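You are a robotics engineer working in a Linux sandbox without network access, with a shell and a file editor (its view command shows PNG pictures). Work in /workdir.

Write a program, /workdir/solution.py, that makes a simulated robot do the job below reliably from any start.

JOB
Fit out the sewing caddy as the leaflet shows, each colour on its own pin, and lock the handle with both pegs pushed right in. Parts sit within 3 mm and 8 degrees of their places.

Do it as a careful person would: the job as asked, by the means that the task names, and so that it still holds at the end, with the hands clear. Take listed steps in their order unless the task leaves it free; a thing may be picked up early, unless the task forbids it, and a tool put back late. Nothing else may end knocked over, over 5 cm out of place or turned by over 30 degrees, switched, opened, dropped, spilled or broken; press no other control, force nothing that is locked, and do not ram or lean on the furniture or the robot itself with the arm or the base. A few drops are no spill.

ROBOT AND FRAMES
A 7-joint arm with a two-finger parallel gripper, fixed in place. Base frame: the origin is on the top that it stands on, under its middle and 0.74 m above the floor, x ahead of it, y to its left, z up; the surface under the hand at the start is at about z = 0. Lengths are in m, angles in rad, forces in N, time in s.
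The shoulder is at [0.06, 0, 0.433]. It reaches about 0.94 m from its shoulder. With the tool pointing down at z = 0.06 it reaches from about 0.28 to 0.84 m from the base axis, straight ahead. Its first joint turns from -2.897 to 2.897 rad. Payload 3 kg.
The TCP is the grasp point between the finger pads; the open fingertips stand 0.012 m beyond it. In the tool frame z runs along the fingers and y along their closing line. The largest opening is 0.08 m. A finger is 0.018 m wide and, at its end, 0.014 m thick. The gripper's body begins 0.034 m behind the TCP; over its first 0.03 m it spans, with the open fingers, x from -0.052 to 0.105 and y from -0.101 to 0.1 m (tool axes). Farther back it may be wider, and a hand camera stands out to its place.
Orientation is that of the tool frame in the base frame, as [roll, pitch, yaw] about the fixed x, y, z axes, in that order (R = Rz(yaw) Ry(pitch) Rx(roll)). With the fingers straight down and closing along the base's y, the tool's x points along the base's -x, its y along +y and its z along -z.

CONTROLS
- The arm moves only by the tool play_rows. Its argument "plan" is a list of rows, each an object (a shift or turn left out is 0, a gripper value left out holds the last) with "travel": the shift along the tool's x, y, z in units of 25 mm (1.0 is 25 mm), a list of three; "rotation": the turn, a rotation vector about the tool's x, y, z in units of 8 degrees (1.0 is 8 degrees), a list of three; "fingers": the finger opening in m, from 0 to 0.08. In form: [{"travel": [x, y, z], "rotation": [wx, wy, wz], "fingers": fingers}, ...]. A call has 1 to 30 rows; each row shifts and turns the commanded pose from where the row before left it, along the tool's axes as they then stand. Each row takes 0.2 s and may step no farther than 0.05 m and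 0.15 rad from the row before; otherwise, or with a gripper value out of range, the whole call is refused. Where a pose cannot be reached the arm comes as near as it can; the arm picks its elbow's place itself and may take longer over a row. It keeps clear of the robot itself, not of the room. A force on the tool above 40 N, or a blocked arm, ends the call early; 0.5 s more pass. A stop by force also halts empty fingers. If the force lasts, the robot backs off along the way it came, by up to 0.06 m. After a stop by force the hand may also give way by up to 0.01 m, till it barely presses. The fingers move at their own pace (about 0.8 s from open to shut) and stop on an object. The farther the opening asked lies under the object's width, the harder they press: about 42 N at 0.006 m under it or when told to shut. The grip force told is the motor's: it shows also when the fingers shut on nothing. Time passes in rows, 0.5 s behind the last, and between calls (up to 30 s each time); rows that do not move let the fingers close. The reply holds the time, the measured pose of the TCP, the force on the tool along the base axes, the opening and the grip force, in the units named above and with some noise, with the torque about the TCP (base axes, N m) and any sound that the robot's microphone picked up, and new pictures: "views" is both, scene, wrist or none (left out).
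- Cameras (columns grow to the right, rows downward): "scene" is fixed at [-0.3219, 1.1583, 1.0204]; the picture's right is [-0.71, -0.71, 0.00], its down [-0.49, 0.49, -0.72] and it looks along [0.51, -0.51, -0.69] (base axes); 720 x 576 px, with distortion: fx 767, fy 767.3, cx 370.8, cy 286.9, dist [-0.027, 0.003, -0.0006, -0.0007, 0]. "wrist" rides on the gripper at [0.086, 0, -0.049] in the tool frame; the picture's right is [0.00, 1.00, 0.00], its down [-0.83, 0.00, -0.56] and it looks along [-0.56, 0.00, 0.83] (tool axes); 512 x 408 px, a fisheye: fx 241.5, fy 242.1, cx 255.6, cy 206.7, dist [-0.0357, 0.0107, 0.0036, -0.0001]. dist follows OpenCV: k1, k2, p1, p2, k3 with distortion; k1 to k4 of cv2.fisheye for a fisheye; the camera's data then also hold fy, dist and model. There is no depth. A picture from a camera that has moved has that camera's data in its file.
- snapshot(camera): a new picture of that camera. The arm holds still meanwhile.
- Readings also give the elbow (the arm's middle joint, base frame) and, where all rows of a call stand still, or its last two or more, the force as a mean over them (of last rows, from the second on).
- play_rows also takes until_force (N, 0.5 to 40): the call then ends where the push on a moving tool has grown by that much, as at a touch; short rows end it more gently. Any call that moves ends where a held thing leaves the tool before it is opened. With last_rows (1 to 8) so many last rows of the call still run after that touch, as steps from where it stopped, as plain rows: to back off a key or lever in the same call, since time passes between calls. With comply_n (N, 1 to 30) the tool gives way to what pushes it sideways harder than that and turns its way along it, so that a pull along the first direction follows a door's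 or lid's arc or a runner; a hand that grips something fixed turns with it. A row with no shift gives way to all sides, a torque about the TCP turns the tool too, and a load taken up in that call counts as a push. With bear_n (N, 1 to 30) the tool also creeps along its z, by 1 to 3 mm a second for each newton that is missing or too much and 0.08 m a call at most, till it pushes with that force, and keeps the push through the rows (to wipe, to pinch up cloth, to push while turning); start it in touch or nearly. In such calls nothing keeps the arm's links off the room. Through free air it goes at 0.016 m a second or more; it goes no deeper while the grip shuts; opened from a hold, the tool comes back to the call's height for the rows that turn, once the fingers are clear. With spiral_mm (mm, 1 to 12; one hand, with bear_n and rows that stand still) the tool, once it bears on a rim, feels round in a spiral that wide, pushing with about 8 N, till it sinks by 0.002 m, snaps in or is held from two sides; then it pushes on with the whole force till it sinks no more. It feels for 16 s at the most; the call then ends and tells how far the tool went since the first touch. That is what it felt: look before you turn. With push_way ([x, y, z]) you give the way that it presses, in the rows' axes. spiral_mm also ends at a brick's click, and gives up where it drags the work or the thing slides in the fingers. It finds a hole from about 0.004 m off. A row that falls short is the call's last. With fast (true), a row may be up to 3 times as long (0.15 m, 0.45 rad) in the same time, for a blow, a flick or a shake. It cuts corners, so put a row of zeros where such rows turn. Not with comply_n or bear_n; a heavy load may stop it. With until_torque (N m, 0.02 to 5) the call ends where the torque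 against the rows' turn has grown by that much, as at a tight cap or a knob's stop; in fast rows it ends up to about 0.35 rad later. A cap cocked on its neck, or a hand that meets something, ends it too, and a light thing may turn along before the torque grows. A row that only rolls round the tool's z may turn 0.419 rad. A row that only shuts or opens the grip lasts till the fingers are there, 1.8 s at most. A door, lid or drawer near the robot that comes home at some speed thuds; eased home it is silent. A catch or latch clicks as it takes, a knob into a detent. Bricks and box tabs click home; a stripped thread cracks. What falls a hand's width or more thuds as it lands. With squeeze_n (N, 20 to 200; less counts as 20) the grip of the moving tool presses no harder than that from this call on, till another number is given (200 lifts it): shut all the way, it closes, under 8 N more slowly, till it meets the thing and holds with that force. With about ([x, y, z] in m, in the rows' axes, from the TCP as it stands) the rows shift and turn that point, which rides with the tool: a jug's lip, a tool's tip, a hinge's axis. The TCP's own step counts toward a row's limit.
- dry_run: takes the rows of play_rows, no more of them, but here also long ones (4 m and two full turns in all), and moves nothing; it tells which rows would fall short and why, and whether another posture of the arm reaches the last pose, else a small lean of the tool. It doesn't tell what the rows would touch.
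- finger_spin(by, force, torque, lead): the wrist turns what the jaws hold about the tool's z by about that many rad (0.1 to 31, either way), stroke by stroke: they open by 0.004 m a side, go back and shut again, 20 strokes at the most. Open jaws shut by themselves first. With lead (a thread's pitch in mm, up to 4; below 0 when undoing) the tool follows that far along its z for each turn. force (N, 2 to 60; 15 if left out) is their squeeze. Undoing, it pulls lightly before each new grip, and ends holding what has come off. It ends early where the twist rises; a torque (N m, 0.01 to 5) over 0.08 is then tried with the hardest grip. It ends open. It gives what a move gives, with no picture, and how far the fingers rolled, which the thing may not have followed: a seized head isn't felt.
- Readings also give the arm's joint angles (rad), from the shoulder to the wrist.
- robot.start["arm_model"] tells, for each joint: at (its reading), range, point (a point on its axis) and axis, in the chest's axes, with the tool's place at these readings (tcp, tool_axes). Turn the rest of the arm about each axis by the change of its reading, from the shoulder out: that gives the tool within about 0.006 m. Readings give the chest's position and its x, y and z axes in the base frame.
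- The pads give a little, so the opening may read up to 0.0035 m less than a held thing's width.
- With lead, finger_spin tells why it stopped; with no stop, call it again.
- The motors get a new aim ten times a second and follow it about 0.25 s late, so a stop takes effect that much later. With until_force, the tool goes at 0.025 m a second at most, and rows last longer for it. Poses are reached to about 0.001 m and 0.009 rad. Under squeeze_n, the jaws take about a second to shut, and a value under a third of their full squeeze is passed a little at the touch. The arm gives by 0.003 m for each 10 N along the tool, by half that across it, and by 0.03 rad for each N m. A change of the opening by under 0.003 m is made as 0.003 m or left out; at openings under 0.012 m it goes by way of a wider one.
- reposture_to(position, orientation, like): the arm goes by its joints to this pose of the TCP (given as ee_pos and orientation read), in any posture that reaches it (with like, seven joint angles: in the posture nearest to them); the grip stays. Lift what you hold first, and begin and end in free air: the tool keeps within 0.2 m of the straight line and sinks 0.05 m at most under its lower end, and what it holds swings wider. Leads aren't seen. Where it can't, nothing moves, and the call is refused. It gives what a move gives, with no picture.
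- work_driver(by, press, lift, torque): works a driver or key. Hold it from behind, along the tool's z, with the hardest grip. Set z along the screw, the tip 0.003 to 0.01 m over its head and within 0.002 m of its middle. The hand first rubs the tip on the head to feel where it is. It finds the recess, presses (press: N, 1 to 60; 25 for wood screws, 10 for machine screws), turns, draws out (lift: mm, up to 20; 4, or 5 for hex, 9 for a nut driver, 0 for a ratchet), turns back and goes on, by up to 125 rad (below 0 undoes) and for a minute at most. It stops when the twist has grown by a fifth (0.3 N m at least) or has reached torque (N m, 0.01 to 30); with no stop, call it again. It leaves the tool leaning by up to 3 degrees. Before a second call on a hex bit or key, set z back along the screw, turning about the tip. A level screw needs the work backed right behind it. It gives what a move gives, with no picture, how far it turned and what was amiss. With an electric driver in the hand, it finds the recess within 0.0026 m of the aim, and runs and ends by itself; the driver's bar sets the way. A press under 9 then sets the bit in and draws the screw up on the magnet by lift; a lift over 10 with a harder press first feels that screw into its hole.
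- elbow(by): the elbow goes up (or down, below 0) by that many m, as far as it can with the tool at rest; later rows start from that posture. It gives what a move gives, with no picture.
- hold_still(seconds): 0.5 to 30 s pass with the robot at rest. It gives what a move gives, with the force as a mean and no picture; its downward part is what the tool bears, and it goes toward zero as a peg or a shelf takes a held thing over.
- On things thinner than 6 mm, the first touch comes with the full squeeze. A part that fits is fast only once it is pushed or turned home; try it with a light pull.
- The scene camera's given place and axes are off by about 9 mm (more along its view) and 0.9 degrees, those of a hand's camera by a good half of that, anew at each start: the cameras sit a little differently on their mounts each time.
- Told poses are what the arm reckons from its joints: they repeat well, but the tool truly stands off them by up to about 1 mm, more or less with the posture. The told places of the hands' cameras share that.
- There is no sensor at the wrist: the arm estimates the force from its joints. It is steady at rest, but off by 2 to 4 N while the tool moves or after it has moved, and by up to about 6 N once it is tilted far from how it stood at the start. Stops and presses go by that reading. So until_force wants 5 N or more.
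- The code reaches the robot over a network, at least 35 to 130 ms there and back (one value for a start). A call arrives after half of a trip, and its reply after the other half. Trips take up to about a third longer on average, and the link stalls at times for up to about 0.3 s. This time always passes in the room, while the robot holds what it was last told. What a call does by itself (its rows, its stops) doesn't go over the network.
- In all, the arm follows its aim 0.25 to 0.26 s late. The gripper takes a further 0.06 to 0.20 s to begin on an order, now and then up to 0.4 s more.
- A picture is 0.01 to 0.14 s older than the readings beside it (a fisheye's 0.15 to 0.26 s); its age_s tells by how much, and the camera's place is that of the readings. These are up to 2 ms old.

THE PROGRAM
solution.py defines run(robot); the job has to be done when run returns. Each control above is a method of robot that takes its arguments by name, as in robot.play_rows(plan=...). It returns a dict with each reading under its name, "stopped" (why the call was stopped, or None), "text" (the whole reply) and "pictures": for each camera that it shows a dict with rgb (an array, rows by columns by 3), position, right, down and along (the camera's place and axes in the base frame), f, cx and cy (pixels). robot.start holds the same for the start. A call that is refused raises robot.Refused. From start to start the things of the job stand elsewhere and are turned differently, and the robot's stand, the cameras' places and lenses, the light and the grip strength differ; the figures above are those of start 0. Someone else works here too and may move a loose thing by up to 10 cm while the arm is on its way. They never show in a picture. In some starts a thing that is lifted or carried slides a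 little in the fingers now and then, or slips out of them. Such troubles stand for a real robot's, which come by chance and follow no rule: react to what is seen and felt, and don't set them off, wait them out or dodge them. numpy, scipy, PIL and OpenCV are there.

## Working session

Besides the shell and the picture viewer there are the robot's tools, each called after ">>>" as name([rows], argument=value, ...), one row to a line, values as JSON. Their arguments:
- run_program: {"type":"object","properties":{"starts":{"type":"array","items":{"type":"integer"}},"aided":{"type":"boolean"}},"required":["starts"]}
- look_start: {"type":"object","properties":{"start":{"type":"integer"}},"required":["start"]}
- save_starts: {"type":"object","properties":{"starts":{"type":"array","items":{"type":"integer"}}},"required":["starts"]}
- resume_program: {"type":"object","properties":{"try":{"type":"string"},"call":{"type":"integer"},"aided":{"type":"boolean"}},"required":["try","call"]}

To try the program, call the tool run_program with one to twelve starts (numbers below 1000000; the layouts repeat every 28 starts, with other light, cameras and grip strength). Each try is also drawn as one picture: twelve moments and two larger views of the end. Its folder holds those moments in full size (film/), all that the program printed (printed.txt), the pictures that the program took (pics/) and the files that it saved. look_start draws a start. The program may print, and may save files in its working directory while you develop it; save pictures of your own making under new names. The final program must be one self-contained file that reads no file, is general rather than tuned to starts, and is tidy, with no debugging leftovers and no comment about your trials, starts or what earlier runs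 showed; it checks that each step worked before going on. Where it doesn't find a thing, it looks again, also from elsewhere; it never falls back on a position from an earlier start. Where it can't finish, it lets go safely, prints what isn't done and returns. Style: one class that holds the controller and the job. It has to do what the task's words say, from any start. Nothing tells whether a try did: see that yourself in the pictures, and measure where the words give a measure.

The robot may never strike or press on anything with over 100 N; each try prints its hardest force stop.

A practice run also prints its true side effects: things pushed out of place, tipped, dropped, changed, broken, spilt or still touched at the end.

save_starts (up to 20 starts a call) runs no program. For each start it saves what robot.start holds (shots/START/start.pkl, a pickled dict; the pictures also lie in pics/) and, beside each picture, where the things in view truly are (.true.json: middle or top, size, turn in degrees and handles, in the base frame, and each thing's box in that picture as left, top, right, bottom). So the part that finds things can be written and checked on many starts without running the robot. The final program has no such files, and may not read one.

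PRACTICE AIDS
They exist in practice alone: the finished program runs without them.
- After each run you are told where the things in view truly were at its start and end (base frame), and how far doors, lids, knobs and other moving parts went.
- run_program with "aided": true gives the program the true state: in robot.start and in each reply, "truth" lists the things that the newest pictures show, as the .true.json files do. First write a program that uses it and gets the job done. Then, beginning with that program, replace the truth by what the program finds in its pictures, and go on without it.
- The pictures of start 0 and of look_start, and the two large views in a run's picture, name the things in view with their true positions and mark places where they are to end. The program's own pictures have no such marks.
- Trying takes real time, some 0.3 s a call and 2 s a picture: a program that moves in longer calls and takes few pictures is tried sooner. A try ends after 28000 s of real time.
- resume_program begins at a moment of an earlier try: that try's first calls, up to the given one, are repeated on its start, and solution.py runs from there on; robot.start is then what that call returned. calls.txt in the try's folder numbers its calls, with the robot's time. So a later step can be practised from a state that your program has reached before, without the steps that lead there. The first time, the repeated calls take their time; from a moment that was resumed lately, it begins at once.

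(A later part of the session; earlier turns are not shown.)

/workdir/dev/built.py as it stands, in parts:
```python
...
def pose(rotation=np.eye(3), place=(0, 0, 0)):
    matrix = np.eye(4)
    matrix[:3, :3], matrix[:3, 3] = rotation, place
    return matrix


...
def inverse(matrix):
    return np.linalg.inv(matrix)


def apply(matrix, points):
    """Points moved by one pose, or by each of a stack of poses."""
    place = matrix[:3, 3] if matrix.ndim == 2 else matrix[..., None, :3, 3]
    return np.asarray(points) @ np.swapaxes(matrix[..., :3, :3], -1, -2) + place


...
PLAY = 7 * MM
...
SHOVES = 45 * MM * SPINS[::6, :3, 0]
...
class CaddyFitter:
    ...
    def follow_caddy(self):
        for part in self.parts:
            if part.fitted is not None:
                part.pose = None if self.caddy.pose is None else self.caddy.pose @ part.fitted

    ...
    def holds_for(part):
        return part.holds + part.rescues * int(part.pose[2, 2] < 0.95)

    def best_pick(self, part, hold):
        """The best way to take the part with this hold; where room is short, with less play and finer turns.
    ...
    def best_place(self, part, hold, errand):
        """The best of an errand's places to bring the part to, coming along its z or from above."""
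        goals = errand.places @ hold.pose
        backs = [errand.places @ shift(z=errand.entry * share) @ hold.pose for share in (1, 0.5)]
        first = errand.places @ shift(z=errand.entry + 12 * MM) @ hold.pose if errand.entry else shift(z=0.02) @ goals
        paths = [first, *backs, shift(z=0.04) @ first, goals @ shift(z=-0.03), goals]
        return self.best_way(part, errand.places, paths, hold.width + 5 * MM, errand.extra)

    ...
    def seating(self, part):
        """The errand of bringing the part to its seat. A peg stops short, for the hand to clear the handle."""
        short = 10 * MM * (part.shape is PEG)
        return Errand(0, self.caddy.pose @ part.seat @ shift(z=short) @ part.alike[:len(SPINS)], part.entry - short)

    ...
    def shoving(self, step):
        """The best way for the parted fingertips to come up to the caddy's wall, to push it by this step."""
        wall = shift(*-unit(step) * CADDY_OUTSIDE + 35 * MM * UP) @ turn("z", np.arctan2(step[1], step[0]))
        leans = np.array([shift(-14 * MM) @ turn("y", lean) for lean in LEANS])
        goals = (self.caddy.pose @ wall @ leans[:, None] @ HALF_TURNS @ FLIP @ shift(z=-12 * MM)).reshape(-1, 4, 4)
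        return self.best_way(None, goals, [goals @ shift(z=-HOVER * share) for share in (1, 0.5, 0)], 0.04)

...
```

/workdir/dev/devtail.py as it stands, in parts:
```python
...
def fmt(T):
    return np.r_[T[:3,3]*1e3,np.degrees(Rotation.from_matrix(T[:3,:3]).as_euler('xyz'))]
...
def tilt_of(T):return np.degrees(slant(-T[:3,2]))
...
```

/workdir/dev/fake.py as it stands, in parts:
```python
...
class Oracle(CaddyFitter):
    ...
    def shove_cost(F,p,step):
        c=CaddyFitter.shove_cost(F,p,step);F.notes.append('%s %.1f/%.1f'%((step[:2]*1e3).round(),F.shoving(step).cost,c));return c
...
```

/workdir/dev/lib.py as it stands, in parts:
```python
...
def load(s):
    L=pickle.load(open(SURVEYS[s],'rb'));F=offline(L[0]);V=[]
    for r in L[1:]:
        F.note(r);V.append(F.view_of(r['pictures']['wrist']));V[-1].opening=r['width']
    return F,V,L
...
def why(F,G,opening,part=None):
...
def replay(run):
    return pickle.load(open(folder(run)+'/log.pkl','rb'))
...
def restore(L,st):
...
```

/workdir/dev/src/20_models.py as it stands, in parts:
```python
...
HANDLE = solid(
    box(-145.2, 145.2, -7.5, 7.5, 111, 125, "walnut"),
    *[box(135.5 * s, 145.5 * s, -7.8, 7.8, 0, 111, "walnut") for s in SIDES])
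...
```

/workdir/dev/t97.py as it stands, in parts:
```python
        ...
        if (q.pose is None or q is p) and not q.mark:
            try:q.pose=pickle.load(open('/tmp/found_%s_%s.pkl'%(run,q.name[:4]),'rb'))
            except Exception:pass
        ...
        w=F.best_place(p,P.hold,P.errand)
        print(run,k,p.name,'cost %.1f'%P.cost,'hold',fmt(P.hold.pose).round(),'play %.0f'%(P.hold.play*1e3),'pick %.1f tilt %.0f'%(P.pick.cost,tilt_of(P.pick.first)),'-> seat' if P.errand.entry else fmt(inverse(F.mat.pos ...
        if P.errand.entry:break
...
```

```bash
cd /workdir/dev; cat src/30_arm.py; cat devtail.py x_all.py x_res.py x_drop.py
```

```text
class CaddyFitter:
    """The robot's controller and the job."""

    def __init__(self, robot):
        self.robot = robot
        model, chest = robot.start["arm_model"], robot.start["chest position"]
        self.home, self.limits = np.array(model["at"]), np.array(model["range"])
        self.limits[3, 0] = STRETCHED_ELBOW
        self.pivots, self.axes = np.array(model["point"]) + chest, unit(np.array(model["axis"]))
        self.home_tool = pose(Rotation.from_matrix(np.transpose(model["tool_axes"])).as_matrix(),
                              np.add(model["tcp"], chest))
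        self.palm_points = skin(PALM, 11 * MM)
        self.mat, self.table, self.rests = thing("mat", MAT), thing("table", TABLE), thing("rests", RESTS)
        self.leaflet, self.caddy = thing("leaflet", LEAFLET), thing("caddy", CADDY, shoved=False)
        self.parts = kit()
        self.things = [self.mat, self.table, self.rests, self.leaflet, self.caddy,
                       thing("pedestal", PEDESTAL, np.eye(4)), *self.parts]
        self.tints, self.dice, self.whim = {}, np.random.default_rng(0), 0
        self.note(robot.start)
        self.aim = self.tool
        self.mount = self.told_mount = inverse(self.tool) @ told_camera(robot.start["pictures"]["wrist"])

    # ------------------------------------------------------------ kinematics

    def forward(self, joints):
        """Tool poses, joint places and joint axes for a stack of postures."""
        chain, places, axes = np.eye(4)[None].repeat(len(joints), 0), [], []
        for angles, pivot, axis in zip((joints - self.home).T, self.pivots, self.axes):
            places.append(chain[:, :3, :3] @ pivot + chain[:, :3, 3])
            axes.append(chain[:, :3, :3] @ axis)
            link = np.eye(4)[None].repeat(len(joints), 0)
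            link[:, :3, :3] = Rotation.from_rotvec(np.outer(angles, axis)).as_matrix()
            link[:, :3, 3] = pivot - link[:, :3, :3] @ pivot
            chain = chain @ link
        return chain @ self.home_tool, np.stack(places, 1), np.stack(axes, 1)

    def postures(self, goals, seed=None):
        """Joint angles for a stack of tool poses, and how far each stays from its limits (-1: no way)."""
        if seed is None:
            wrist = goals[:, :3, 3] - 0.2 * goals[:, :3, 2] - self.pivots[0]
            seed = np.tile([0, 0.4, 0, 2.1, 0, 0.65, 0], (len(goals), 1))
            seed[:, 0] = np.arctan2(wrist[:, 1], wrist[:, 0])
            neutral = self.forward(seed)[0]
            x, y = np.einsum("nij,nik->knj", neutral[:, :3, :2], goals[:, :3, :2])
            roll = np.arctan2(x[:, 1] - y[:, 0], x[:, 0] + y[:, 1])
            seed[:, 6] = (roll - self.limits[6].mean() + np.pi) % (2 * np.pi) - np.pi + self.limits[6].mean()
        joints = np.broadcast_to(seed, (len(goals), 7))
        low, high = self.limits.T
        for left in range(50, 0, -1):
            tools, places, axes = self.forward(joints)
            turns = Rotation.from_matrix(goals[:, :3, :3] @ tools[:, :3, :3].transpose(0, 2, 1)).as_rotvec()
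            error = np.c_[goals[:, :3, 3] - tools[:, :3, 3], 0.3 * turns]
            levers = np.dstack([np.cross(axes, tools[:, None, :3, 3] - places), 0.3 * axes])
            jacobian = levers.transpose(0, 2, 1)
            solver = levers @ inverse(jacobian @ levers + 1e-4 * np.eye(6))
            ease = np.maximum(low + 0.35 - joints, 0) - np.maximum(joints - high + 0.35, 0)
            ease[:, 2] -= 0.15 * joints[:, 2]
            ease[:, 4] -= 0.3 * joints[:, 4] * np.exp(-(joints[:, 5] / 0.25) ** 2)
            ease = ease[..., None] * (left > 8)
            step = (solver @ (error[..., None] - jacobian @ ease) + ease)[..., 0]
            joints = np.clip(joints + step / np.maximum(1, np.abs(step).max(1, keepdims=True) / 0.3), low, high)
        margin = np.minimum(joints - low, high - joints).min(1)
        return joints, np.where(norm(error, axis=1) < 1 * MM, margin, -1)

    # ------------------------------------------------------------ moving

    def note(self, reply):
        """Takes in a reply's readings; tells whether the call ran to its end."""
        self.tool = pose(Rotation.from_euler("xyz", reply["orientation"]).as_matrix(), reply["ee_pos"])
        self.joints, self.opening, self.reply = np.array(reply["joint angles"]), reply["width"], reply
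        ran = not reply["stopped"] and not any("out of reach" in key for key in reply)
        if not ran:
            self.aim = self.tool
        for part in self.in_hand():
            if self.opening < 1.2 * MM or "left the tool" in (reply["stopped"] or ""):
                self.let_go(part)
                self.lose(part, "slipped out of the fingers")
        return ran

    def lead(self, stops, **options):
        """Leads the tool through these poses, one a row; tells whether it got to the last."""
        for batch in (stops[k:k + 30] for k in range(0, len(stops), 30)):
            steps = [untwist(inverse(one) @ other) for one, other in zip([self.aim, *batch], batch)]
            rows = [{"travel": step[:3], "rotation": step[3:]} for step in np.round(steps / ROW, 6).tolist()]
            self.aim = batch[-1]
            if not self.note(self.robot.play_rows(plan=rows, **options)):
                return False
        return True

    def line_to(self, goal, pace):
        way, spin = gap(self.aim, goal)
        count = int(np.ceil(max(way / pace, spin / 0.1, 1)))
        return [blend(self.aim, goal, (k + 1) / count) for k in range(count)]

    def move(self, goal, pace=0.025, rest=2):
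        """Moves the tool straight to a pose, by at most `pace` a row."""
        require(self.lead(self.line_to(goal, pace) + [goal] * rest), "the arm was held up")

    def feel(self, goal, pace, force):
        """Moves the tool straight toward a pose, till it meets this force."""
        start, way = self.aim, (goal - self.aim)[:3, 3]
        if not self.lead(self.line_to(goal, pace) + [goal] * 2, until_force=force):
            self.aim = blend(start, goal, way @ (self.tool - start)[:3, 3] / (way @ way + 1e-12))

    def grip(self, opening):
        self.note(self.robot.play_rows(plan=[{"fingers": float(np.clip(opening, 0, 0.08))}]))

    def exits(self, tool, joints, load):
        """The poses that the tool can rise to with its load, straight or moving to the middle or off the base."""
        hub = HUB if self.mat.pose is None else apply(self.mat.pose, (0, -0.2, 0))
        ways = unit(np.array([hub - tool[:3, 3], tool[:3, 3] - self.pivots[0]])[:, :2])
        vias = np.array([shift(*step @ ways, max(level - tool[2, 3], 0)) @ tool for level, step in DETOURS])
        raised, margins = self.postures(vias, joints)
        room = self.least_distance(apply(np.linspace(tool, vias, 8).reshape(-1, 4, 4), load), 8 * MM).reshape(8, -1)
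        return [Exit(level, sum(step), via, joints if np.allclose(via, tool) else posture)
                for (level, step), via, posture, margin, free in zip(DETOURS, vias, raised, margins, room.T)
                if np.allclose(via, tool) or margin > 0.03 and free.min() > free[0] - 2 * MM]

    def clear(self, one, other, load, room):
        """Whether the arm and its load keep this much room as the joints go from one posture to the other."""
        swing = np.linspace(one, other, 25)
        elbow = self.elbow_room(swing)
        return (self.arm_room(swing).min() > room and elbow.min() > min(elbow[0] - 3 * MM, 0)
                and self.least_distance(apply(self.forward(swing)[0], load), 2 * room).min() > room)

    def route(self, goal, joints, load):
        """An exit and the postures from there toward a goal: the least detour, else by high postures; or None."""
        def high(end):
            return np.where(np.isnan(HIGH_POSTURE), end.joints, HIGH_POSTURE)

        ends = self.exits(self.tool, self.joints, load), self.exits(goal, joints, load)
        pairs = [(out, back) for out, back in product(*ends) if out.level == back.level]
        for out, back in sorted(pairs, key=lambda pair: pair[0].level + pair[0].aside + pair[1].aside):
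            if self.clear(out.joints, back.joints, load, ROOM):
                return out, [back.joints]
        for room in (ROOM, ROOM / 2):
            out, back = (next((end for end in side if self.clear(end.joints, high(end), load, room)), None)
                         for side in ends)
            if out and back:
                return out, [high(out), high(back), back.joints]
        return None

    def swing(self, joints, halvings=3):
        """Goes by the joints to a posture, in halves if the robot refuses the whole."""
        goal = self.forward(joints[None])[0][0]
        try:
            reply = self.robot.reposture_to(position=list(goal[:3, 3]), like=list(joints),
                                            orientation=list(Rotation.from_matrix(goal[:3, :3]).as_euler("xyz")))
        except self.robot.Refused:
            require(halvings, "the arm cannot take up that posture")
            self.swing((self.joints + joints) / 2, halvings - 1)
            return self.swing(joints, halvings - 1)
        self.aim = goal
        require(self.note(reply), "the arm was held up")

    def reach(self, goal, joints):
        """Brings the tool to a pose and posture; tells whether there was a way.

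        If the arm comes to its exit in another posture than was foreseen, that is made good or the way planned anew.
        """
        load = np.vstack([self.palm_points, skin(fingers(self.opening), 8 * MM)]
                         + [apply(part.pose, part.points) for part in self.in_hand()])
        for _ in range(4):
            if not (route := self.route(goal, joints, load)):
                break
            out, stops = route
            if gap(self.tool, out.pose)[0] > 2 * MM:
                self.lead(self.line_to(out.pose, 0.025))
                require(not self.reply["stopped"], "the arm was held up")
            for detour in ([], [out.joints]):
                if self.clear(self.joints, (detour + stops)[0], load, 0.4 * ROOM):
                    for stop in detour + stops:
                        self.swing(stop)
                    self.move(goal)
                    return True
        return False

    def travel(self, goal, joints):
        require(self.reach(goal, joints), "there is no clear way for the arm")

    # ------------------------------------------------------------ clearance

    def in_hand(self):
        return [part for part in self.parts if part.held]

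    def obstacles(self):
        return [other for other in self.things if other.pose is not None and not other.held]

    def least_distance(self, points, within, skip=None):
        """How near each stack of points comes to the things."""
        return np.min([distance(other.shape, other.pose, points, within).min(tuple(range(1, points.ndim - 1)))
                       for other in self.obstacles() if other is not skip], 0)

    def arm_room(self, joints):
        """How far wrist and forearm stay from the things, for a stack of postures."""
        tools, places, axes = self.forward(joints)
        wrist, forearm = places[:, 5], places[:, 3] - places[:, 5]
        spine = [apply(tools, [(0, 0, -0.21)])[:, 0], wrist + 0.04 * axes[:, 5], wrist - 0.04 * axes[:, 5],
                 wrist + 0.25 * forearm, wrist + 0.5 * forearm]
        return self.least_distance(np.stack(spine, 1), 0.12) - WRIST_RADIUS

    def elbow_room(self, joints):
        """How far the elbow stays from the things, for a stack of postures."""
        _, places, axes = self.forward(joints)
        elbow, wrist = places[:, 3], places[:, 5]
        hump = wrist + axes[:, 4] * ((elbow - wrist) * axes[:, 4]).sum(1, keepdims=True)
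        knobs = np.stack([elbow + 0.06 * axes[:, 3], elbow - 0.06 * axes[:, 3], hump], 1)
        return self.least_distance(knobs, 0.12) - ELBOW_RADIUS

    def rate(self, paths, opening, part=None):
        """Costs and first postures of short paths (a stack of stacks of tool poses); inf where barred."""
        cost, joints = tilt_cost(paths[:, -1]), np.zeros((len(paths), 7))
        hand = ((skin(fingers(opening), 4.5 * MM), 0.5 * MM, 6 * MM, part), (self.palm_points, 2 * MM, 14 * MM, None))
        for (poses, weight), (points, least, ample, skip) in product(((paths[:, -1:], 0), (paths, 3)), hand):
            if len(free := np.flatnonzero(np.isfinite(cost))):
                room = self.least_distance(apply(poses[free], points), ample, skip)
                cost[free] += np.where(room > least, weight * ((ample - room) / (ample - least)) ** 2, np.inf)
        if len(free := np.flatnonzero(np.isfinite(cost))):
            last, last_margin = self.postures(paths[free, -1])
            joints[free], first_margin = self.postures(paths[free, 0], last)
            margin = np.minimum(first_margin, last_margin)
            cost[free] += 4 * np.maximum(np.abs(joints[free] - last).max(1) - 0.35, 0)
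            room = np.min([self.arm_room(last), self.elbow_room(last), self.elbow_room(joints[free])], 0)
            cost[free] += np.where((margin > 0.025) & (room > 0),
                                   30 * np.maximum(0.35 - margin, 0) ** 2 + 4 * (margin < 0.08), np.inf)
        return cost + self.whim * self.dice.random(len(cost)), joints

import pickle, time, traceback, functools, warnings
warnings.filterwarnings('ignore',message='Gimbal')
np.set_printoptions(precision=1,suppress=True,linewidth=200)
def fmt(T):
    return np.r_[T[:3,3]*1e3,np.degrees(Rotation.from_matrix(T[:3,:3]).as_euler('xyz'))]
def truth(r):
    T=r.get('truth',[]);return T['things'] if isinstance(T,dict) else T
def mat_from_truth(T):
    g={t['name']:t for t in T}
    l=np.array(g['long divider']['centre']);h=np.array(g['carrying handle']['centre'])
    yaw=np.arctan2(*(h-l)[1::-1])-np.arctan2(-105,-338)
    return shift(l[0],l[1],0)@turn('z',yaw)@shift(0,-0.0155,0)
def caddy_truth(T):
    c=[t for t in T if t['name']=='sewing caddy'][0]
    return shift(*c['centre'])@turn('z',c['yaw']*DEG)@shift(z=-0.033)
NAMES={'sewing caddy':'caddy','pincushion':'pincushion','steel thimble':'thimble','needle case':'needle case','wound bobbin':'bobbin','carrying handle':'handle','locking peg':'peg','long divider':'long divider','cross divider':'cross divider',**{c+' cotton reel':c+' reel' for c in PINS}}
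LOG,STATES,TRACE=[],[],[None]
def say(*a):
    if TRACE[0]:print(*a,file=TRACE[0],flush=True)
class Proxy:
    def __init__(s,robot):
        s.r=robot;s.start=robot.start;s.Refused=robot.Refused;s.keep('start',{},robot.start)
    def keep(s,name,kw,reply):
        r=dict(reply);r['pictures']={}
        for k,p in (reply.get('pictures') or {}).items():
            p['call']=len(LOG);r['pictures'][k]={**p,'rgb':cv2.imencode('.png',p['rgb'],[cv2.IMWRITE_PNG_COMPRESSION,1])[1]}
        LOG.append((name,kw,r))
        odd=[k[:60] for k in reply if 'out of reach' in k]+[str(reply[k])[:60] for k in reply if 'sound' in k and reply[k]]
        if reply.get('stopped') or odd:say('      #%d'%(len(LOG)-1),name,(reply.get('stopped') or '')[:70],odd or '','F',reply.get('wrist_force'))
    def __getattr__(s,name):
        def call(**kw):
            try:reply=getattr(s.r,name)(**kw)
            except s.Refused as e:
                say('      REFUSED',name,str(e)[:150]);LOG.append((name,kw,{'refused':str(e)}));raise
            s.keep(name,kw,reply);return reply
        return call
def err(F,item,view=None):
    if isinstance(view,list):view=view[0]
    """estimate less truth, in mm"""
    if item.pose is None:return 'none'
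    W=F.placed(item,view or SimpleNamespace(tool=F.tool));c=apply(W,item.shape.middle if item is not F.caddy else (0,0,.033))
    for _,_,r in LOG[::-1]:
        T=[t for t in truth(r) if NAMES.get(t['name'])==item.name] if r.get('pictures') else []
        if T:
            t=min(T,key=lambda t:norm(c-t['centre']))
            dy=(np.degrees(np.arctan2(W[1,0],W[0,0]))-t['yaw']+90)%180-90
            return 'err%s tilt %.0f/%.0f'%((c-t['centre'])*1e3,np.degrees(slant(W[:3,2])),t['tilt'])+('' if item.mark else ' dyaw %.1f'%dy)
        if view is not None and r.get('pictures'):break
    return 'at%s tilt %.0f'%((c*1e3).round(),np.degrees(slant(W[:3,2])))
def state(F,tag,items,views):
    STATES.append(dict(call=len(LOG)-1,tag=tag,items=[F.things.index(i) if False else [k for k,t in enumerate(F.things) if t is i][0] for i in items],mount=F.mount,tints=dict(F.tints),
        views=[(v.lens.get('call',0),v.on_hand,v.nudge.copy()) for v in views],things=[{k:v for k,v in vars(t).items() if k in('pose','held','last','sure','fitted','shifts','seat','tries','presses','shoved')} for t in F.things]))
    return 's%d'%(len(STATES)-1)
def wrap(name,before=None,after=None):
    if not hasattr(CaddyFitter,name):return
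    f=getattr(CaddyFitter,name)
    @functools.wraps(f)
    def g(F,*a,**k):
        t=time.process_time()
        if before:before(F,*a)
        r=f(F,*a,**k)
        F.cpu=time.process_time()-t
        if after:after(F,r,*a)
        return r
    setattr(CaddyFitter,name,g)
def now(F):return '#%d t%.0f'%(len(LOG)-1,F.reply['time'])
def tilt_of(T):return np.degrees(slant(-T[:3,2]))
def dump():pickle.dump((LOG,STATES),open('log.pkl','wb'))
def traced():
    wrap('install',lambda F,p:say('==',p.name,now(F),state(F,'install',[p],[])),lambda F,r,p:say('  ->',r,'cpu %.0f'%F.cpu))
    wrap('inspect',lambda F:say('== inspect',now(F),state(F,'inspect',[],[])),lambda F,r:say('  -> cpu %.0f'%F.cpu,[p.name for p in F.parts if p.fitted is None]))
    wrap('fit_seated',None,lambda F,r,p,V:say('    seat',p.name,'%.2f'%r,np.array(F.off_seat(p))*(1e3,1e3,1/DEG),err(F,p,V[0]),state(F,'seat',[p],V)))
    for n in 'take insert press set_down search shift_aside make_way'.split():
        wrap(n,lambda F,p,*a,n=n:say(' ',n,p.name,now(F),state(F,n,[p],[])))
    wrap('shove',lambda F,d:say('  shove',d*1e3,now(F),fmt(inverse(F.mat.pose)@F.caddy.pose),state(F,'shove',[F.caddy],[])),lambda F,r,d:say('   ->',fmt(inverse(F.mat.pose)@F.caddy.pose)))
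    wrap('recover',lambda F:say('  recover',now(F)))
    wrap('plan',None,lambda F,r,p,*a:say('  plan',p.name,'cpu %.0f'%F.cpu,r and 'cost %.1f hold %s pick cost %.1f tilt %.0f errand %.1f'%(r.cost,fmt(r.hold.pose).round(),r.pick.cost,tilt_of(r.pick.first),r.errand.cost)))
    wrap('take',None,lambda F,r,p,*a:say('    width %.1f force %s'%(F.opening*1e3,F.reply['gripper_force'])))
    wrap('track',None,lambda F,r,p,v,*a:say('    track',p.name,'held'*p.held,'%.2f'%r,err(F,p,v),state(F,'track',[p],v)))
    wrap('find_parts',None,lambda F,r,P,V:[say('    found',state(F,'find',P,V),'cpu %.0f'%F.cpu)]+[say('     ',p.name,'%.2f'%(F.agreement(p,V)[0] if p.pose is not None else 0),err(F,p)) for p in P])
    wrap('find_caddy',None,lambda F,r,V:say('    caddy',err(F,F.caddy),state(F,'caddy',[F.caddy],V)))
    wrap('release',lambda F,p:say('    release',now(F),'off',np.array(F.off_seat(SimpleNamespace(**{**vars(p),'pose':F.tool@p.pose})))*(1e3,1e3,1/DEG),'F',F.reply['wrist_force']))
    wrap('lose',lambda F,p,why:say('    LOSE',p.name,why,now(F),state(F,'lose',[p],[])))
    global require
    def require(c,o):
        if not c:say('    FAIL',o);raise RuntimeError(o)
def dev_run(robot,job=None):
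    TRACE[0]=open('trace.txt','w');traced();F=CaddyFitter(Proxy(robot))
    try:(job or CaddyFitter.run)(F)
    except Exception:
        say(traceback.format_exc());print(traceback.format_exc()[-400:])
    finally:say('END',now(F),'cpu %.0f'%time.process_time());state(F,'end',[],[]);dump()
def resumed(robot,run,k,job=None):
    """goes on from state k of a run (resume_program at that state's call)"""
    L,S=pickle.load(open(f'/workdir/runs/{run}/log.pkl','rb'));st=S[k];first=dict(L[0][2]);now_=robot.start
    first['pictures']={k:{**p,'rgb':cv2.imdecode(p['rgb'],1)} for k,p in first['pictures'].items()}
    class R:
        start=first
        def __getattr__(s,n):return getattr(robot,n)
    def go(F):
        F.mount,F.tints=st['mount'],dict(st['tints']);F.robot.keep('resume',{},now_);F.note(now_);F.aim=F.tool
        for t,d in zip(F.things,st['things']):vars(t).update(d)
        (job(F) if job else F.fit_out(F.parts))
    dev_run(R(),go)
def run(robot):dev_run(robot)
def run(robot):resumed(robot,'025_start2',23)
def drop_job(F):
    F.persist(F.survey);rng=np.random.default_rng(int(abs(F.robot.start['ee_pos'][0]*1e4+F.robot.start['ee_pos'][1]*1e7)))
    P=[F.parts[0],F.parts[1],F.parts[-3]]
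    for k in rng.permutation(3):
        p=P[k]
        try:
            plan=F.best_plan(p)
            if not plan:continue
            F.take(p,plan)
            h=rng.uniform(.03,.09)+.03*(k==2);d=unit((F.caddy.pose[:3,3]-F.tool[:3,3])*(1,1,0))*rng.uniform(.02,.11)*(rng.random()<.55)
            F.move(shift(z=h)@F.aim);F.move(shift(*d)@F.aim)
            F.let_go(p);F.grip(F.opening+.004);p.last,p.pose=p.pose,None
            say('DROP',p.name,'h %.0f d %.0f'%(h*1e3+36,norm(d)*1e3),now(F),state(F,'drop',[p],[]))
            F.grip(.08);F.move(shift(z=.05)@F.aim)
            V=F.look_round(apply(p.last,p.shape.middle)*(1,1,0)+.02*UP,p.shape.radius+.2)
            T=[t for v in V for t in truth(LOG[v.lens['call']][2]) if NAMES.get(t['name'])==p.name]
            t=min(T,key=lambda t:norm(t['centre']-apply(p.last,p.shape.middle)))
            say('  LANDED',apply(inverse(F.mat.pose),t['centre'])*1e3,'moved',(t['centre']-apply(p.last,p.shape.middle))*1e3,'tilt',t['tilt'],'dyaw %.0f'%((t['yaw']-np.degrees(np.arctan2(*p.last[1::-1,0]))+90)%180-90),state(F,'landed',[p],V))
        except RuntimeError as e:
            say('  error',e)
            for q in F.in_hand():F.let_go(q);F.grip(.08)
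def run(robot):dev_run(robot,drop_job)
```

```bash
cd /workdir/dev; cat fake.py | head -70; cat > t98.py <<'E'
from lib import *
cases=eval(sys.argv[2])
for run,k in cases[int(sys.argv[1])::2]:
    L,S=replay(run);F,V,(p,)=restore(L,S[k]);t=time.time()
    for q in F.parts:
        if (q.pose is None or q is p) and not q.mark:
            try:q.pose=pickle.load(open('/tmp/found_%s_%s.pkl'%(run,q.name[:4]),'rb'))
            except Exception:pass
    if p.shape is HANDLE:
        for q in F.parts[:-3]:q.fitted=q.seat
        F.follow_caddy()
    print('==',run,k,p.name,'in mat',fmt(inverse(F.mat.pose)@p.pose).round(),'base',fmt(p.pose).round(),'caddy',fmt(inverse(F.mat.pose)@F.caddy.pose).round())
    H=F.holds_for(p);picks=[F.best_pick(p,h).cost for h in H];places=[F.best_place(p,h,F.seating(p)).cost for h in H]
    print('  picks finite',np.isfinite(picks).sum(),'places finite',np.isfinite(places).sum(),'both',np.isfinite(np.add(picks,places)).sum())
    rows=[]
    for h in p.rescues:
        for v in p.alike:
            W=p.pose@v@h.rock;G=W@h.pose
            if tilt_of(G)<75 and (not h.play or W[2,2]>p.pose[2,2]):rows.append((tilt_of(G),h,G))
    rows.sort(key=lambda r:r[0])
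    for tl,h,G in rows[::max(1,len(rows)//12)]:print('   tilt %.0f'%tl,fmt(h.pose).round(),'play %.0f'%(h.play*1e3),why(F,G,h.width+h.play+PLAY,p)[:170])
E
export OMP_NUM_THREADS=1; C="[('030_242',5),('030_243',9),('030_252',9),('029_230',9)]"; (timeout 500 python t98.py 0 "$C" > /tmp/o0 2>&1 & timeout 500 python t98.py 1 "$C" > /tmp/o1 2>&1; wait); cat /tmp/o0 /tmp/o1
```

```text
"""kinematic stand-in with oracle vision, to test planning: python fake.py "starts" [seed] [-v]"""
from lib import *
class Refused(Exception):pass
def world(n,seed=0):
    F,T,st=shot(n);M=mat_from_truth(T);rng=np.random.default_rng(seed*1000+n);W={}
    c=[t for t in T if t['name']=='sewing caddy'][0];C=caddy_truth(T)
    for t in T:
        if t['name']=='sewing caddy':continue
        ks=[k for k,p in enumerate(F.parts) if p.name==NAMES[t['name']] and k not in W];k=ks[0]
        if t['name']=='cross divider':k=1 if apply(inverse(M),t['centre'])[0]>-.245 else 2
        p=F.parts[k];y=t['yaw']*DEG
        if t['name']=='locking peg':R=along((np.cos(y),np.sin(y),0.155 if t['centre'][2]<.024 else -0.0),(0,0,0))
        elif t['tilt']>3:R=turn('z',y+np.pi/2*(1 if seed%2 else -1) if t['tilt']>60 and seed<2 else rng.uniform(0,6.3))@turn('y',t['tilt']*DEG)
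        else:R=turn('z',y)
        W[k]=shift(*t['centre'])@R@shift(*-p.shape.middle)
        if t['name']=='locking peg':W[k]=shift(z=0.001)@W[k]
    T2=shot(int(rng.integers(28)))[1];M2=mat_from_truth(T2);t=[t for t in T2 if 'peg' in t['name']][0]
    c=apply(inverse(M2),t['centre'])*(-1,1,1);y=np.pi-(t['yaw']*DEG-np.arctan2(M2[1,0],M2[0,0]))
    if c[2]<.024:c[1]-=0.02*(c[1]<-.23)
    W[15]=M@shift(*c)@along((np.cos(y),np.sin(y),0.155*(c[2]<.024)),(0,0,.001))@shift(*-PEG.middle)
    if os.path.exists(f'/workdir/dev/worlds/{n}.pkl'):
        _,P=pickle.load(open(f'/workdir/dev/worlds/{n}.pkl','rb'))
        for k,p in enumerate(F.parts):
            if P[k] is not None and p.mark and (k>13 or abs(W[k][2,2])<.99 and gap(shift(*apply(M@P[k],p.shape.middle)),shift(*apply(W[k],p.shape.middle)))[0]<.015):W[k]=M@P[k]
    return st,M,C,W
class Fake:
    Refused=Refused
    def __init__(s,st):
        s.start=st;s.K=offline(st);s.T=s.K.tool;s.j=s.K.joints;s.w=st['width'];s.t=0;s.n=0;s.looks=0;s.hits={}
    def reply(s):
        j,m=s.K.postures(s.T[None],s.j[None]);s.j=j[0];s.n+=1
        r={'orientation':list(Rotation.from_matrix(s.T[:3,:3]).as_euler('xyz')),'ee_pos':list(s.T[:3,3]),'joint angles':list(s.j),'width':s.w,'stopped':None,'time':s.t,'wrist_force':[0,0,0],'gripper_force':0,'pictures':{}}
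        if m[0]<0:r['out of reach']=1;s.hits['reach '+s.F.doing]=0
        return r
    def clash(s):
        F=s.F
        if F.doing=='shove':return
        for nm,pts in (('palm',F.palm_points),('tips',skin(fingers(s.w),5*MM)),*[('load',apply(p.pose,p.points)) for p in F.in_hand()]):
            for o in F.obstacles():
                if nm=='tips' and o is F.active:continue
                if nm=='load' and (o in (F.caddy,F.rests,F.mat,F.table) or o.name in('long divider','handle') and 'insert' in F.doing):continue
                d=distance(o.shape,o.pose,apply(s.T,pts),.01).min()
                if d<-.0005:k='%s:%s/%s'%(F.doing,nm,o.name);s.hits[k]=min(s.hits.get(k,0),round(float(d)*1e3,1))
    def play_rows(s,plan,views=None,until_force=None):
        assert 1<=len(plan)<=30
        for k,r in enumerate(plan):
            t=np.array(r.get('travel',[0,0,0]))*.025;w=np.array(r.get('rotation',[0,0,0]))*8*DEG;assert norm(t)<=.05 and norm(w)<=.15
            s.T=s.T@twist(np.r_[t,w]);s.t+=.2
            if 'fingers' in r:s.w=r['fingers'] if r['fingers']>0 else s.F.width*(s.F.doing.endswith('take'));s.t+=.8
            if k%3==0 or k==len(plan)-1:s.clash()
        s.t+=.5;return s.reply()
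    def reposture_to(s,position,orientation,like):
        s.T=pose(Rotation.from_euler('xyz',orientation).as_matrix(),position);s.j=np.array(like);s.t+=2.5;return s.reply()
class Oracle(CaddyFitter):
    doing='survey';active=None;verbose=False
    def look(F):F.lead([F.aim]*2);F.robot.looks+=1;return None
    def survey(F):
        _,M,C,W=F.world;F.set_mat(M)
        for p in F.parts:p.pose=None if p.mark else M@p.rest
        F.notes.append('tour %d'%len(F.tour()));F.caddy.pose=C
        for k,p in enumerate(F.parts):p.pose=p.last=W[k];p.sure=abs(p.pose[2,2])>.99 and p.shape is not THIMBLE and p.shape is not PEG
        F.pair_pegs();return True
    def find_parts(F,parts,views):
        for p in parts:
            if len(views)<3:F.notes.append('%s %d views'%(p.name,len(views)))
            if p.pose is None:p.pose=p.last
    def track(F,*a):return .6
    def check_caddy(F,*a):pass
    def check_seat(F,p):F.look()
    def fit_seated(F,*a):return .6
== 030_242 5 cross divider in mat [-159.  -89.   13.  -92.   -0.  100.] base [ 658. -279.   12.  -92.   -0.  -80.] caddy [ -42. -179.    5.   -0.   -2.   99.]
  picks finite 0 places finite 182 both 0
   tilt 2 [ 20.  -6.  18. -90.   0.   0.] play 0 m0.61 q4 1.43 palm/caddy -3@[  0  94 -34]; palm/cross divider 4@[-10 -94 -34]; tips/mat -2@[-9 22 12]; tips/caddy -4@[  2  48 -34]
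   tilt 10 [20.  2. 18. 78.  0.  0.] play 0 m0.69 q4 1.68 palm/caddy -4@[-20 -27 -45]; tips/mat -2@[ 9 25 12]; tips/table -4@[  9 -36  12]; tips/rests 2@[-9 32  8]; tips/caddy -5@[ 10 -40 -16]
   tilt 14 [ -20.   -2.   18. -102.    0.    0.] play 0 m0.58 q4 1.34 palm/rests 8@[ 20 -94 -34]; palm/caddy -2@[ 20  42 -34]; palm/cross divider -2@[ 20 -94 -34]; tips/mat -2@[ -9 -36  -1]; tips/table -6@[ -9 -36  12]; tips/r
   tilt 22 [-20.  -1.  18.  66.   0.   0.] play 0 m0.60 q4 1.66 palm/mat -1@[ 20 -94 -34]; palm/table 7@[ 20 -94 -34]; palm/caddy -5@[  20 -101  -55]; tips/mat -1@[ 10 -42 -13]; tips/table -13@[  9 -36  12]; tips/caddy -
   tilt 26 [  60.    1.   18. -114.    0.    0.] play 0 m-1.00 q4 0.47 palm/mat -1@[ -20 -101  -45]; palm/table 1@[-20 -94 -34]; palm/cross divider -2@[ 20 -69 -55]; tips/mat -2@[-10 -28  -9]; tips/table -15@[ -9 -36  12]
   tilt 50 [-20.   0.  35. 180.   0.   0.] play 59 m-1.00 q4 0.47 palm/mat -2@[-20 -73 -45]; palm/table -16@[-20 -94 -34]; palm/rests 1@[ 20 -80 -55]; palm/cross divider -3@[ 20 -80 -66]; tips/mat -2@[-10 -43  -9]; tips/t
   tilt 53 [ 60.   0.  35. 180.  20.   0.] play 59 m-1.00 q4 0.47 palm/mat -2@[ 10 -69 -45]; palm/table -21@[ 20 -94 -34]; palm/leaflet -0@[108   4 -48]; palm/cross divider -2@[-20 -58 -66]; palm/handle 7@[ -32  -30 -158]
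   tilt 53 [-60.   0.  35. 180. -20.   0.] play 59 m0.19 q4 0.66 palm/mat -2@[ -10 -101  -87]; palm/table -22@[-20 -94 -34]; palm/rests -1@[-20 -69 -55]; palm/peg -4@[-20 -58 -66]; tips/mat -2@[ -2 -48 -16]; tips/table -1
   tilt 62 [ 20.   0.  35. 180. -20.   0.] play 41 m-1.00 q4 0.47 palm/mat -2@[ 10  52 -45]; palm/table -25@[-20  84 -45]; palm/rests -0@[-10  31 -34]; palm/cross divider -3@[ 20  37 -87]; tips/mat -2@[ -2  39 -25]; tips/
   tilt 62 [-20.   0.  35. 180.  20.   0.] play 41 m-1.00 q4 0.47 palm/mat -2@[ 20  69 -87]; palm/table -25@[-10  84 -34]; palm/rests -0@[ 10  31 -34]; palm/cross divider -1@[-20  58 -66]; palm/peg 3@[108  13 -80]; tips/m
   tilt 72 [ 60.   0.  35. 180.   0.   0.] play 24 m-1.00 q4 0.47 palm/mat -2@[-10  31 -45]; palm/table -24@[-20  69 -55]; palm/rests 8@[ 20  27 -66]; palm/cross divider 4@[-52  17 -80]; palm/handle 7@[  41   16 -158]; pa
   tilt 73 [-20.   0.  35. 180. -20.   0.] play 24 m-1.00 q4 0.47 palm/mat -2@[ -20   48 -108]; palm/table -25@[ 20  80 -87]; palm/cross divider -2@[ 30  10 -80]; tips/mat -2@[ 9 19 -1]; tips/table -16@[-10  45 -16]
   tilt 73 [ 60.   0.  35. 180. -20.   0.] play 24 m-1.00 q4 0.47 palm/mat -2@[ -11  -61 -150]; palm/table -25@[ 20 -80 -87]; palm/rests -3@[-52 -17 -43]; palm/cross divider -3@[-20 -16 -98]; tips/mat -2@[ -5 -19  -6]; ti
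== 030_252 9 long divider in mat [ -1. -24.  10. -63.   0.   0.] base [395. 500.  10. -63.   0. -90.] caddy [  -1. -139.    9.   -0.    0.    0.]
  picks finite 0 places finite 281 both 0
   tilt 3 [  20.    1.   18. -114.    0.    0.] play 0 m0.81 q4 1.90 palm/leaflet 2@[ 20 -94 -34]; palm/caddy -2@[ 20  42 -34]; tips/mat -2@[ -9 -36  12]; tips/caddy -4@[ 10  44 -34]
   tilt 15 [ -20.   -2.   18. -102.    0.    0.] play 0 m0.74 q4 1.84 palm/caddy -3@[-20  37 -45]; tips/mat -2@[ 9 25  8]; tips/table 0@[ 9 36 12]; tips/caddy -4@[ 10  40 -25]
   tilt 21 [-20.   0.  35. 180.   0.   0.] play 59 m0.74 q4 1.59 palm/leaflet -1@[  20 -101  -98]; tips/mat -1@[  9 -50  12]; tips/caddy -4@[ 9 36 -1]
   tilt 27 [-60.  -6.  18. -90.   0.   0.] play 0 m0.62 q4 1.74 palm/mat 3@[ 20  94 -34]; palm/caddy -4@[ 20  31 -34]; tips/mat -2@[-9 32  3]; tips/table -3@[ 9 36 12]; tips/caddy -4@[ 10  48 -25]
   tilt 29 [ 20.   0.  35. 180. -20.   0.] play 59 m0.68 q4 1.46 palm/leaflet -1@[ -10 -101 -108]; tips/mat -2@[ -5 -50  12]; tips/caddy -4@[ 9 36  3]
   tilt 29 [-20.   0.  35. 180.  20.   0.] play 59 m0.79 q4 1.77 palm/leaflet -1@[  10 -101 -108]; tips/mat -2@[  5 -50  12]; tips/caddy -4@[-9 36  3]
   tilt 31 [ 60.   0.  35. 180.   0.   0.] play 41 m0.79 q4 1.71 palm/mat 8@[ 20 -94 -34]; palm/leaflet -1@[ -40  -73 -150]; tips/mat -2@[ -9 -38  12]; tips/caddy -2@[ 9 41 12]
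   tilt 37 [-60.   0.  35. 180. -20.   0.] play 41 m-1.00 q4 0.47 palm/mat 0@[-20 -94 -34]; palm/leaflet -1@[ -40  -73 -150]; tips/mat -2@[ -9 -34  12]; tips/caddy -3@[-9 41 12]
   tilt 39 [ 20.  -2.  18. -78.   0.   0.] play 0 m0.50 q4 2.02 palm/mat -1@[ 20  90 -55]; palm/table -12@[ 20  94 -34]; palm/caddy -4@[-20  90 -76]; tips/mat -2@[ 10  42 -16]; tips/table -11@[ 9 36 12]; tips/caddy -3@[-
   tilt 43 [-20.   0.  35. 180.   0.   0.] play 24 m0.17 q4 1.31 palm/mat -0@[-20  73 -34]; palm/table -6@[-20  94 -34]; palm/leaflet -1@[ -24   37 -138]; tips/mat -1@[ 9 33  8]
   tilt 47 [ 60.   0.  35. 180.  20.   0.] play 24 m-1.00 q4 0.47 palm/mat -1@[  0  73 -34]; palm/table -12@[ 20  94 -34]; palm/leaflet -1@[  0  58 -45]; tips/mat -2@[ 0 33  8]; tips/table 2@[ 9 33 12]
   tilt 47 [-60.   0.  35. 180. -20.   0.] play 24 m-1.00 q4 1.71 palm/mat -2@[  0  73 -34]; palm/table -12@[-20  94 -34]; palm/leaflet -1@[ 20  48 -87]; tips/mat -2@[-9 29  8]; tips/table 1@[-9 33 12]
   tilt 51 [20. -1. 18. 66.  0.  0.] play 0 m0.28 q4 1.87 palm/mat -2@[-20 -42 -34]; palm/table -25@[  20 -101  -55]; palm/caddy -5@[ 20 -37 -55]; tips/mat -1@[-10 -34 -25]; tips/table -17@[ -9 -36  12]
== 030_243 9 handle in mat [-313. -111.   44. -105.   -1.   84.] base [ 307.  813.   43. -105.   -1.   -6.] caddy [ -12. -118.    9.    0.   -0.  172.]
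  picks finite 0 places finite 103 both 0
   tilt 5 [140.   3.  79.   0.  70. -90.] play 0 m-1.00 q4 0.47 
   tilt 5 [140.   3.  79.  -0.  80. -90.] play 0 m-1.00 q4 0.47 
   tilt 15 [140.   3.  78.   0.  60. -90.] play 0 m-1.00 q4 0.47 
   tilt 15 [140.   3.  80.  90.  90.   0.] play 0 m-1.00 q4 0.47 
   tilt 25 [140.   2.  78.   0.  50. -90.] play 0 m-1.00 q4 0.47 palm/handle 8@[ 20   0 -34]
   tilt 25 [140.   3.  81. 180.  80.  90.] play 0 m-1.00 q4 0.47 
   tilt 35 [140.   2.  78.  -0.  40. -90.] play 0 m-1.00 q4 0.47 palm/mat -1@[ 97 -13 -48]; palm/table -0@[108  13 -48]; palm/handle 1@[ 20   0 -34]
   tilt 35 [140.   3.  81. 180.  70.  90.] play 0 m-1.00 q4 0.47 
   tilt 45 [140.   1.  77.   0.  30. -90.] play 0 m-1.00 q4 0.47 palm/mat 1@[ 90 -10 -72]; palm/table -20@[108  13 -48]; palm/handle -5@[ 20   0 -34]
   tilt 45 [140.   3.  82. 180.  60.  90.] play 0 m-1.00 q4 0.47 
   tilt 55 [140.   2.  82. 180.  50.  90.] play 0 m-1.00 q4 0.47 palm/table 3@[-52  17 -43]; palm/handle 8@[-20 -10 -34]
   tilt 65 [140.   2.  82. 180.  40.  90.] play 0 m-1.00 q4 0.47 palm/table -9@[-52  17 -43]; palm/handle 1@[-20 -21 -34]
== 029_230 9 long divider in mat [-1. 18. 21. 68. -1.  0.] base [ 500. -386.   21.   68.   -1. -180.] caddy [ -35. -165.    5.   -0.    2.  -93.]
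  picks finite 0 places finite 292 both 0
   tilt 3 [  20.    1.   18. -114.    0.    0.] play 0 m0.29 q4 1.89 palm/leaflet -1@[-20 101 -45]; palm/caddy -1@[-20 -42 -34]; tips/caddy -4@[  6 -37 -16]
   tilt 10 [ 20.   2.  18. 102.   0.   0.] play 0 m0.88 q4 1.95 palm/leaflet -1@[ 20 -84 -45]; tips/caddy -4@[-10  44 -16]
   tilt 22 [ 60.  -6.  18. -90.   0.   0.] play 0 m0.13 q4 1.51 palm/leaflet -1@[ -20   80 -108]; tips/mat -1@[ 9 36 12]; tips/caddy -4@[  5 -36  12]
   tilt 26 [-20.   0.  35. 180.   0.   0.] play 59 m0.60 q4 2.05 palm/caddy -1@[  0  42 -34]; tips/caddy -4@[-10  48 -13]
   tilt 32 [ 20.   0.  35. 180. -20.   0.] play 59 m0.11 q4 2.12 palm/caddy -4@[-10 -42 -34]; tips/caddy -4@[ -2 -52  -6]
   tilt 33 [-20.   0.  35. 180.  20.   0.] play 59 m0.78 q4 1.91 palm/caddy -4@[ 10 -42 -34]; tips/caddy -4@[  6 -48 -20]
   tilt 34 [60.  2. 18. 78.  0.  0.] play 0 m0.80 q4 1.76 palm/mat -2@[-20 -94 -34]; palm/table 7@[-20 -94 -34]; palm/leaflet -1@[ -37  -55 -112]; tips/mat -2@[ -9 -32   8]; tips/table 1@[ -9 -36  12]
   tilt 36 [-60.   0.  35. 180.   0.   0.] play 41 m0.32 q4 2.30 palm/caddy -4@[  20 -101  -45]; tips/caddy -4@[  2 -53 -20]
   tilt 41 [ 20.   0.  35. 180. -20.   0.] play 41 m0.88 q4 1.93 palm/mat 2@[-20  94 -34]; palm/caddy -5@[-20 101 -55]; tips/mat 2@[-9 41 12]; tips/caddy -5@[ -6  53 -16]
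   tilt 46 [-20.   1.  18. -66.   0.   0.] play 0 m0.23 q4 1.42 palm/mat -2@[-10  73 -45]; palm/table -16@[ 20  94 -34]; palm/leaflet -1@[-20  37 -98]; tips/mat -2@[-5 22  8]; tips/table -7@[ 9 36 12]; tips/caddy 2@[  9 
   tilt 48 [ 60.   0.  35. 180.   0.   0.] play 24 m0.31 q4 2.31 palm/mat -2@[ 20  90 -45]; palm/table -4@[-20  94 -34]; palm/caddy -4@[-20  69 -45]; tips/caddy -4@[ -2  45 -20]
   tilt 51 [-60.   0.  35. 180.  20.   0.] play 24 m0.06 q4 2.02 palm/mat -2@[ 10  73 -34]; palm/table -11@[ 20  94 -34]; palm/caddy -5@[  0  63 -45]; palm/long divider 7@[108  13 -48]; tips/mat -0@[ 9 33 12]; tips/caddy 
   tilt 52 [ 20.   0.  35. 180.  20.   0.] play 24 m0.78 q4 1.80 palm/mat -2@[ 10 -73 -34]; palm/table -11@[ 20 -94 -34]; palm/caddy -7@[  20  -90 -108]; tips/mat -0@[  9 -33  12]; tips/caddy -5@[-10 -45 -20]
```

```bash
cd /workdir/dev; sed -n 70,200p fake.py; cat > t99.py <<'E'
from lib import *
cases=eval(sys.argv[2])
for run,k in cases[int(sys.argv[1])::2]:
    L,S=replay(run);F,V,(p,)=restore(L,S[k]);t=time.time()
    for q in F.parts:
        if (q.pose is None or q is p) and not q.mark:
            try:q.pose=pickle.load(open('/tmp/found_%s_%s.pkl'%(run,q.name[:4]),'rb'))
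            except Exception:pass
    print(run,k,[(apply(inverse(F.mat.pose)@F.caddy.pose*(1,1,1,0),s).round(3)[:2],round(F.shoving(s).cost,1),round(F.shove_cost(p,s),1)) for s in SHOVES],'%.0fs'%(time.time()-t),flush=True)
E
export OMP_NUM_THREADS=1; C="[('030_242',5),('030_252',9),('029_230',9)]"; (timeout 560 python t99.py 0 "$C" > /tmp/o0 2>&1 & timeout 560 python t99.py 1 "$C" > /tmp/o1 2>&1; wait); cat /tmp/o0 /tmp/o1
```

```text
    def fit_seated(F,*a):return .6
    def find_caddy(F,*a):return True
    def shove_cost(F,p,step):
        c=CaddyFitter.shove_cost(F,p,step);F.notes.append('%s %.1f/%.1f'%((step[:2]*1e3).round(),F.shoving(step).cost,c));return c
    def shove(F,step):F.step=step;F.doing='shove';CaddyFitter.shove(F,step)
    def press(F,p):
        F.doing=p.name+' press';CaddyFitter.press(F,p);p.pose=F.caddy.pose@p.seat
    def take(F,p,plan):
        F.active=p;F.doing=p.name+' take';F.width=plan.hold.width;rest=plan.cost-plan.hold.cost-plan.pick.cost-plan.errand.cost
        if F.verbose or plan.cost>7:F.notes.append('%s %.0f+%.1f(t%.0f)+%.1f+e%.0f'%(p.name,plan.hold.cost,plan.pick.cost,tilt_of(plan.pick.first),rest,plan.errand.cost))
        CaddyFitter.take(F,p,plan)
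    def insert(F,p):
        F.doing=p.name+' insert';CaddyFitter.insert(F,p)
    def set_down(F,p,*places):
        F.doing=p.name+' down';CaddyFitter.set_down(F,p,*places);a=slant(p.pose[:3,2])
        F.notes.append('DOWN %s t%.0f'%((apply(inverse(F.mat.pose)@p.pose,p.shape.middle)[:2]*1e3).round().astype(int),a/DEG))
        if a>95*DEG:p.pose=p.last=F.rested(p,unit(p.pose[:3,2]*(1,1,0)),apply(p.pose,(0,0,p.mark[1]*MM)))
        if 1*DEG<a<35*DEG:p.pose=p.last=F.rested(p,UP,apply(p.pose,(0,0,p.mark[1]*MM)))
    def recover(F):
        F.fails=getattr(F,'fails',0)+1
        if F.fails==1:pickle.dump((F.mat.pose,F.tool,F.joints,F.opening,[(t.pose,t.held) for t in F.things],getattr(F,'goal',None)),open('/tmp/fail%d.pkl'%F.n,'wb'))
        if F.fails>2:raise KeyboardInterrupt
        CaddyFitter.recover(F)
    def travel(F,*a):F.goal=a;CaddyFitter.travel(F,*a)
def failed(n):
    F=shot(n)[0];M,F.tool,F.joints,F.opening,W,goal=pickle.load(open('/tmp/fail%d.pkl'%n,'rb'));F.set_mat(M)
    for t,(p,h) in zip(F.things,W):t.pose,t.held=p,h
    return F,goal
def sim(n,seed=0,verbose=False):
    w=world(n,seed);R=Fake(w[0]);F=Oracle(R);R.F=F;F.world=w;F.n=n;F.notes=[];F.verbose=verbose;t0=time.time()
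    import io,contextlib;out=io.StringIO()
    with contextlib.redirect_stdout(out):
        try:F.run()
        except KeyboardInterrupt:pass
        except Exception:print(traceback.format_exc()[-600:])
    lines=out.getvalue().strip().split('\n');lines=list(dict.fromkeys(lines))
    print(n,'fitted',sum(p.fitted is not None for p in F.parts),'calls',R.n,'looks',R.looks,'t %.0f'%R.t,'cpu %.0f'%(time.time()-t0),'|','; '.join(n for n in F.notes if n!='tour 10')[:600],'|',R.hits or '','|',' / '.join(lines)[:700],flush=True)
    return F
if __name__=='__main__':
    for n in eval(sys.argv[1]):sim(n,int(sys.argv[2]) if len(sys.argv)>2 else 0,'-v' in sys.argv)
030_242 5 [(array([-0.01,  0.04]), np.float64(0.1), inf), (array([-0.04, -0.01]), np.float64(0.1), inf), (array([ 0.01, -0.04]), np.float64(0.1), np.float64(inf)), (array([0.04, 0.01]), np.float64(0.1), inf)] 3s
029_230 9 [(array([-0.  , -0.04]), np.float64(0.1), np.float64(inf)), (array([ 0.04, -0.  ]), np.float64(0.1), np.float64(inf)), (array([0.  , 0.04]), np.float64(0.1), inf), (array([-0.04,  0.  ]), np.float64(0.1), np.float64(7.3))] 24s
030_252 9 [(array([0.04, 0.  ]), np.float64(0.1), inf), (array([-0.  ,  0.04]), np.float64(0.1), inf), (array([-0.04, -0.  ]), np.float64(0.1), np.float64(inf)), (array([ 0.  , -0.04]), np.float64(0.1), np.float64(inf))] 8s
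```

```bash
cd /workdir/dev; export OMP_NUM_THREADS=1; (python fake.py "range(0,28,2)" 0 > /tmp/f0 2>&1 & python fake.py "range(1,28,2)" 0 > /tmp/f1 2>&1; wait); cat /tmp/f0 /tmp/f1 | sort -n | cut -c1-330
```

```text
Still running in the background as job /tmp/bash_jobs.1000/09045347952c (pid 11508).
```

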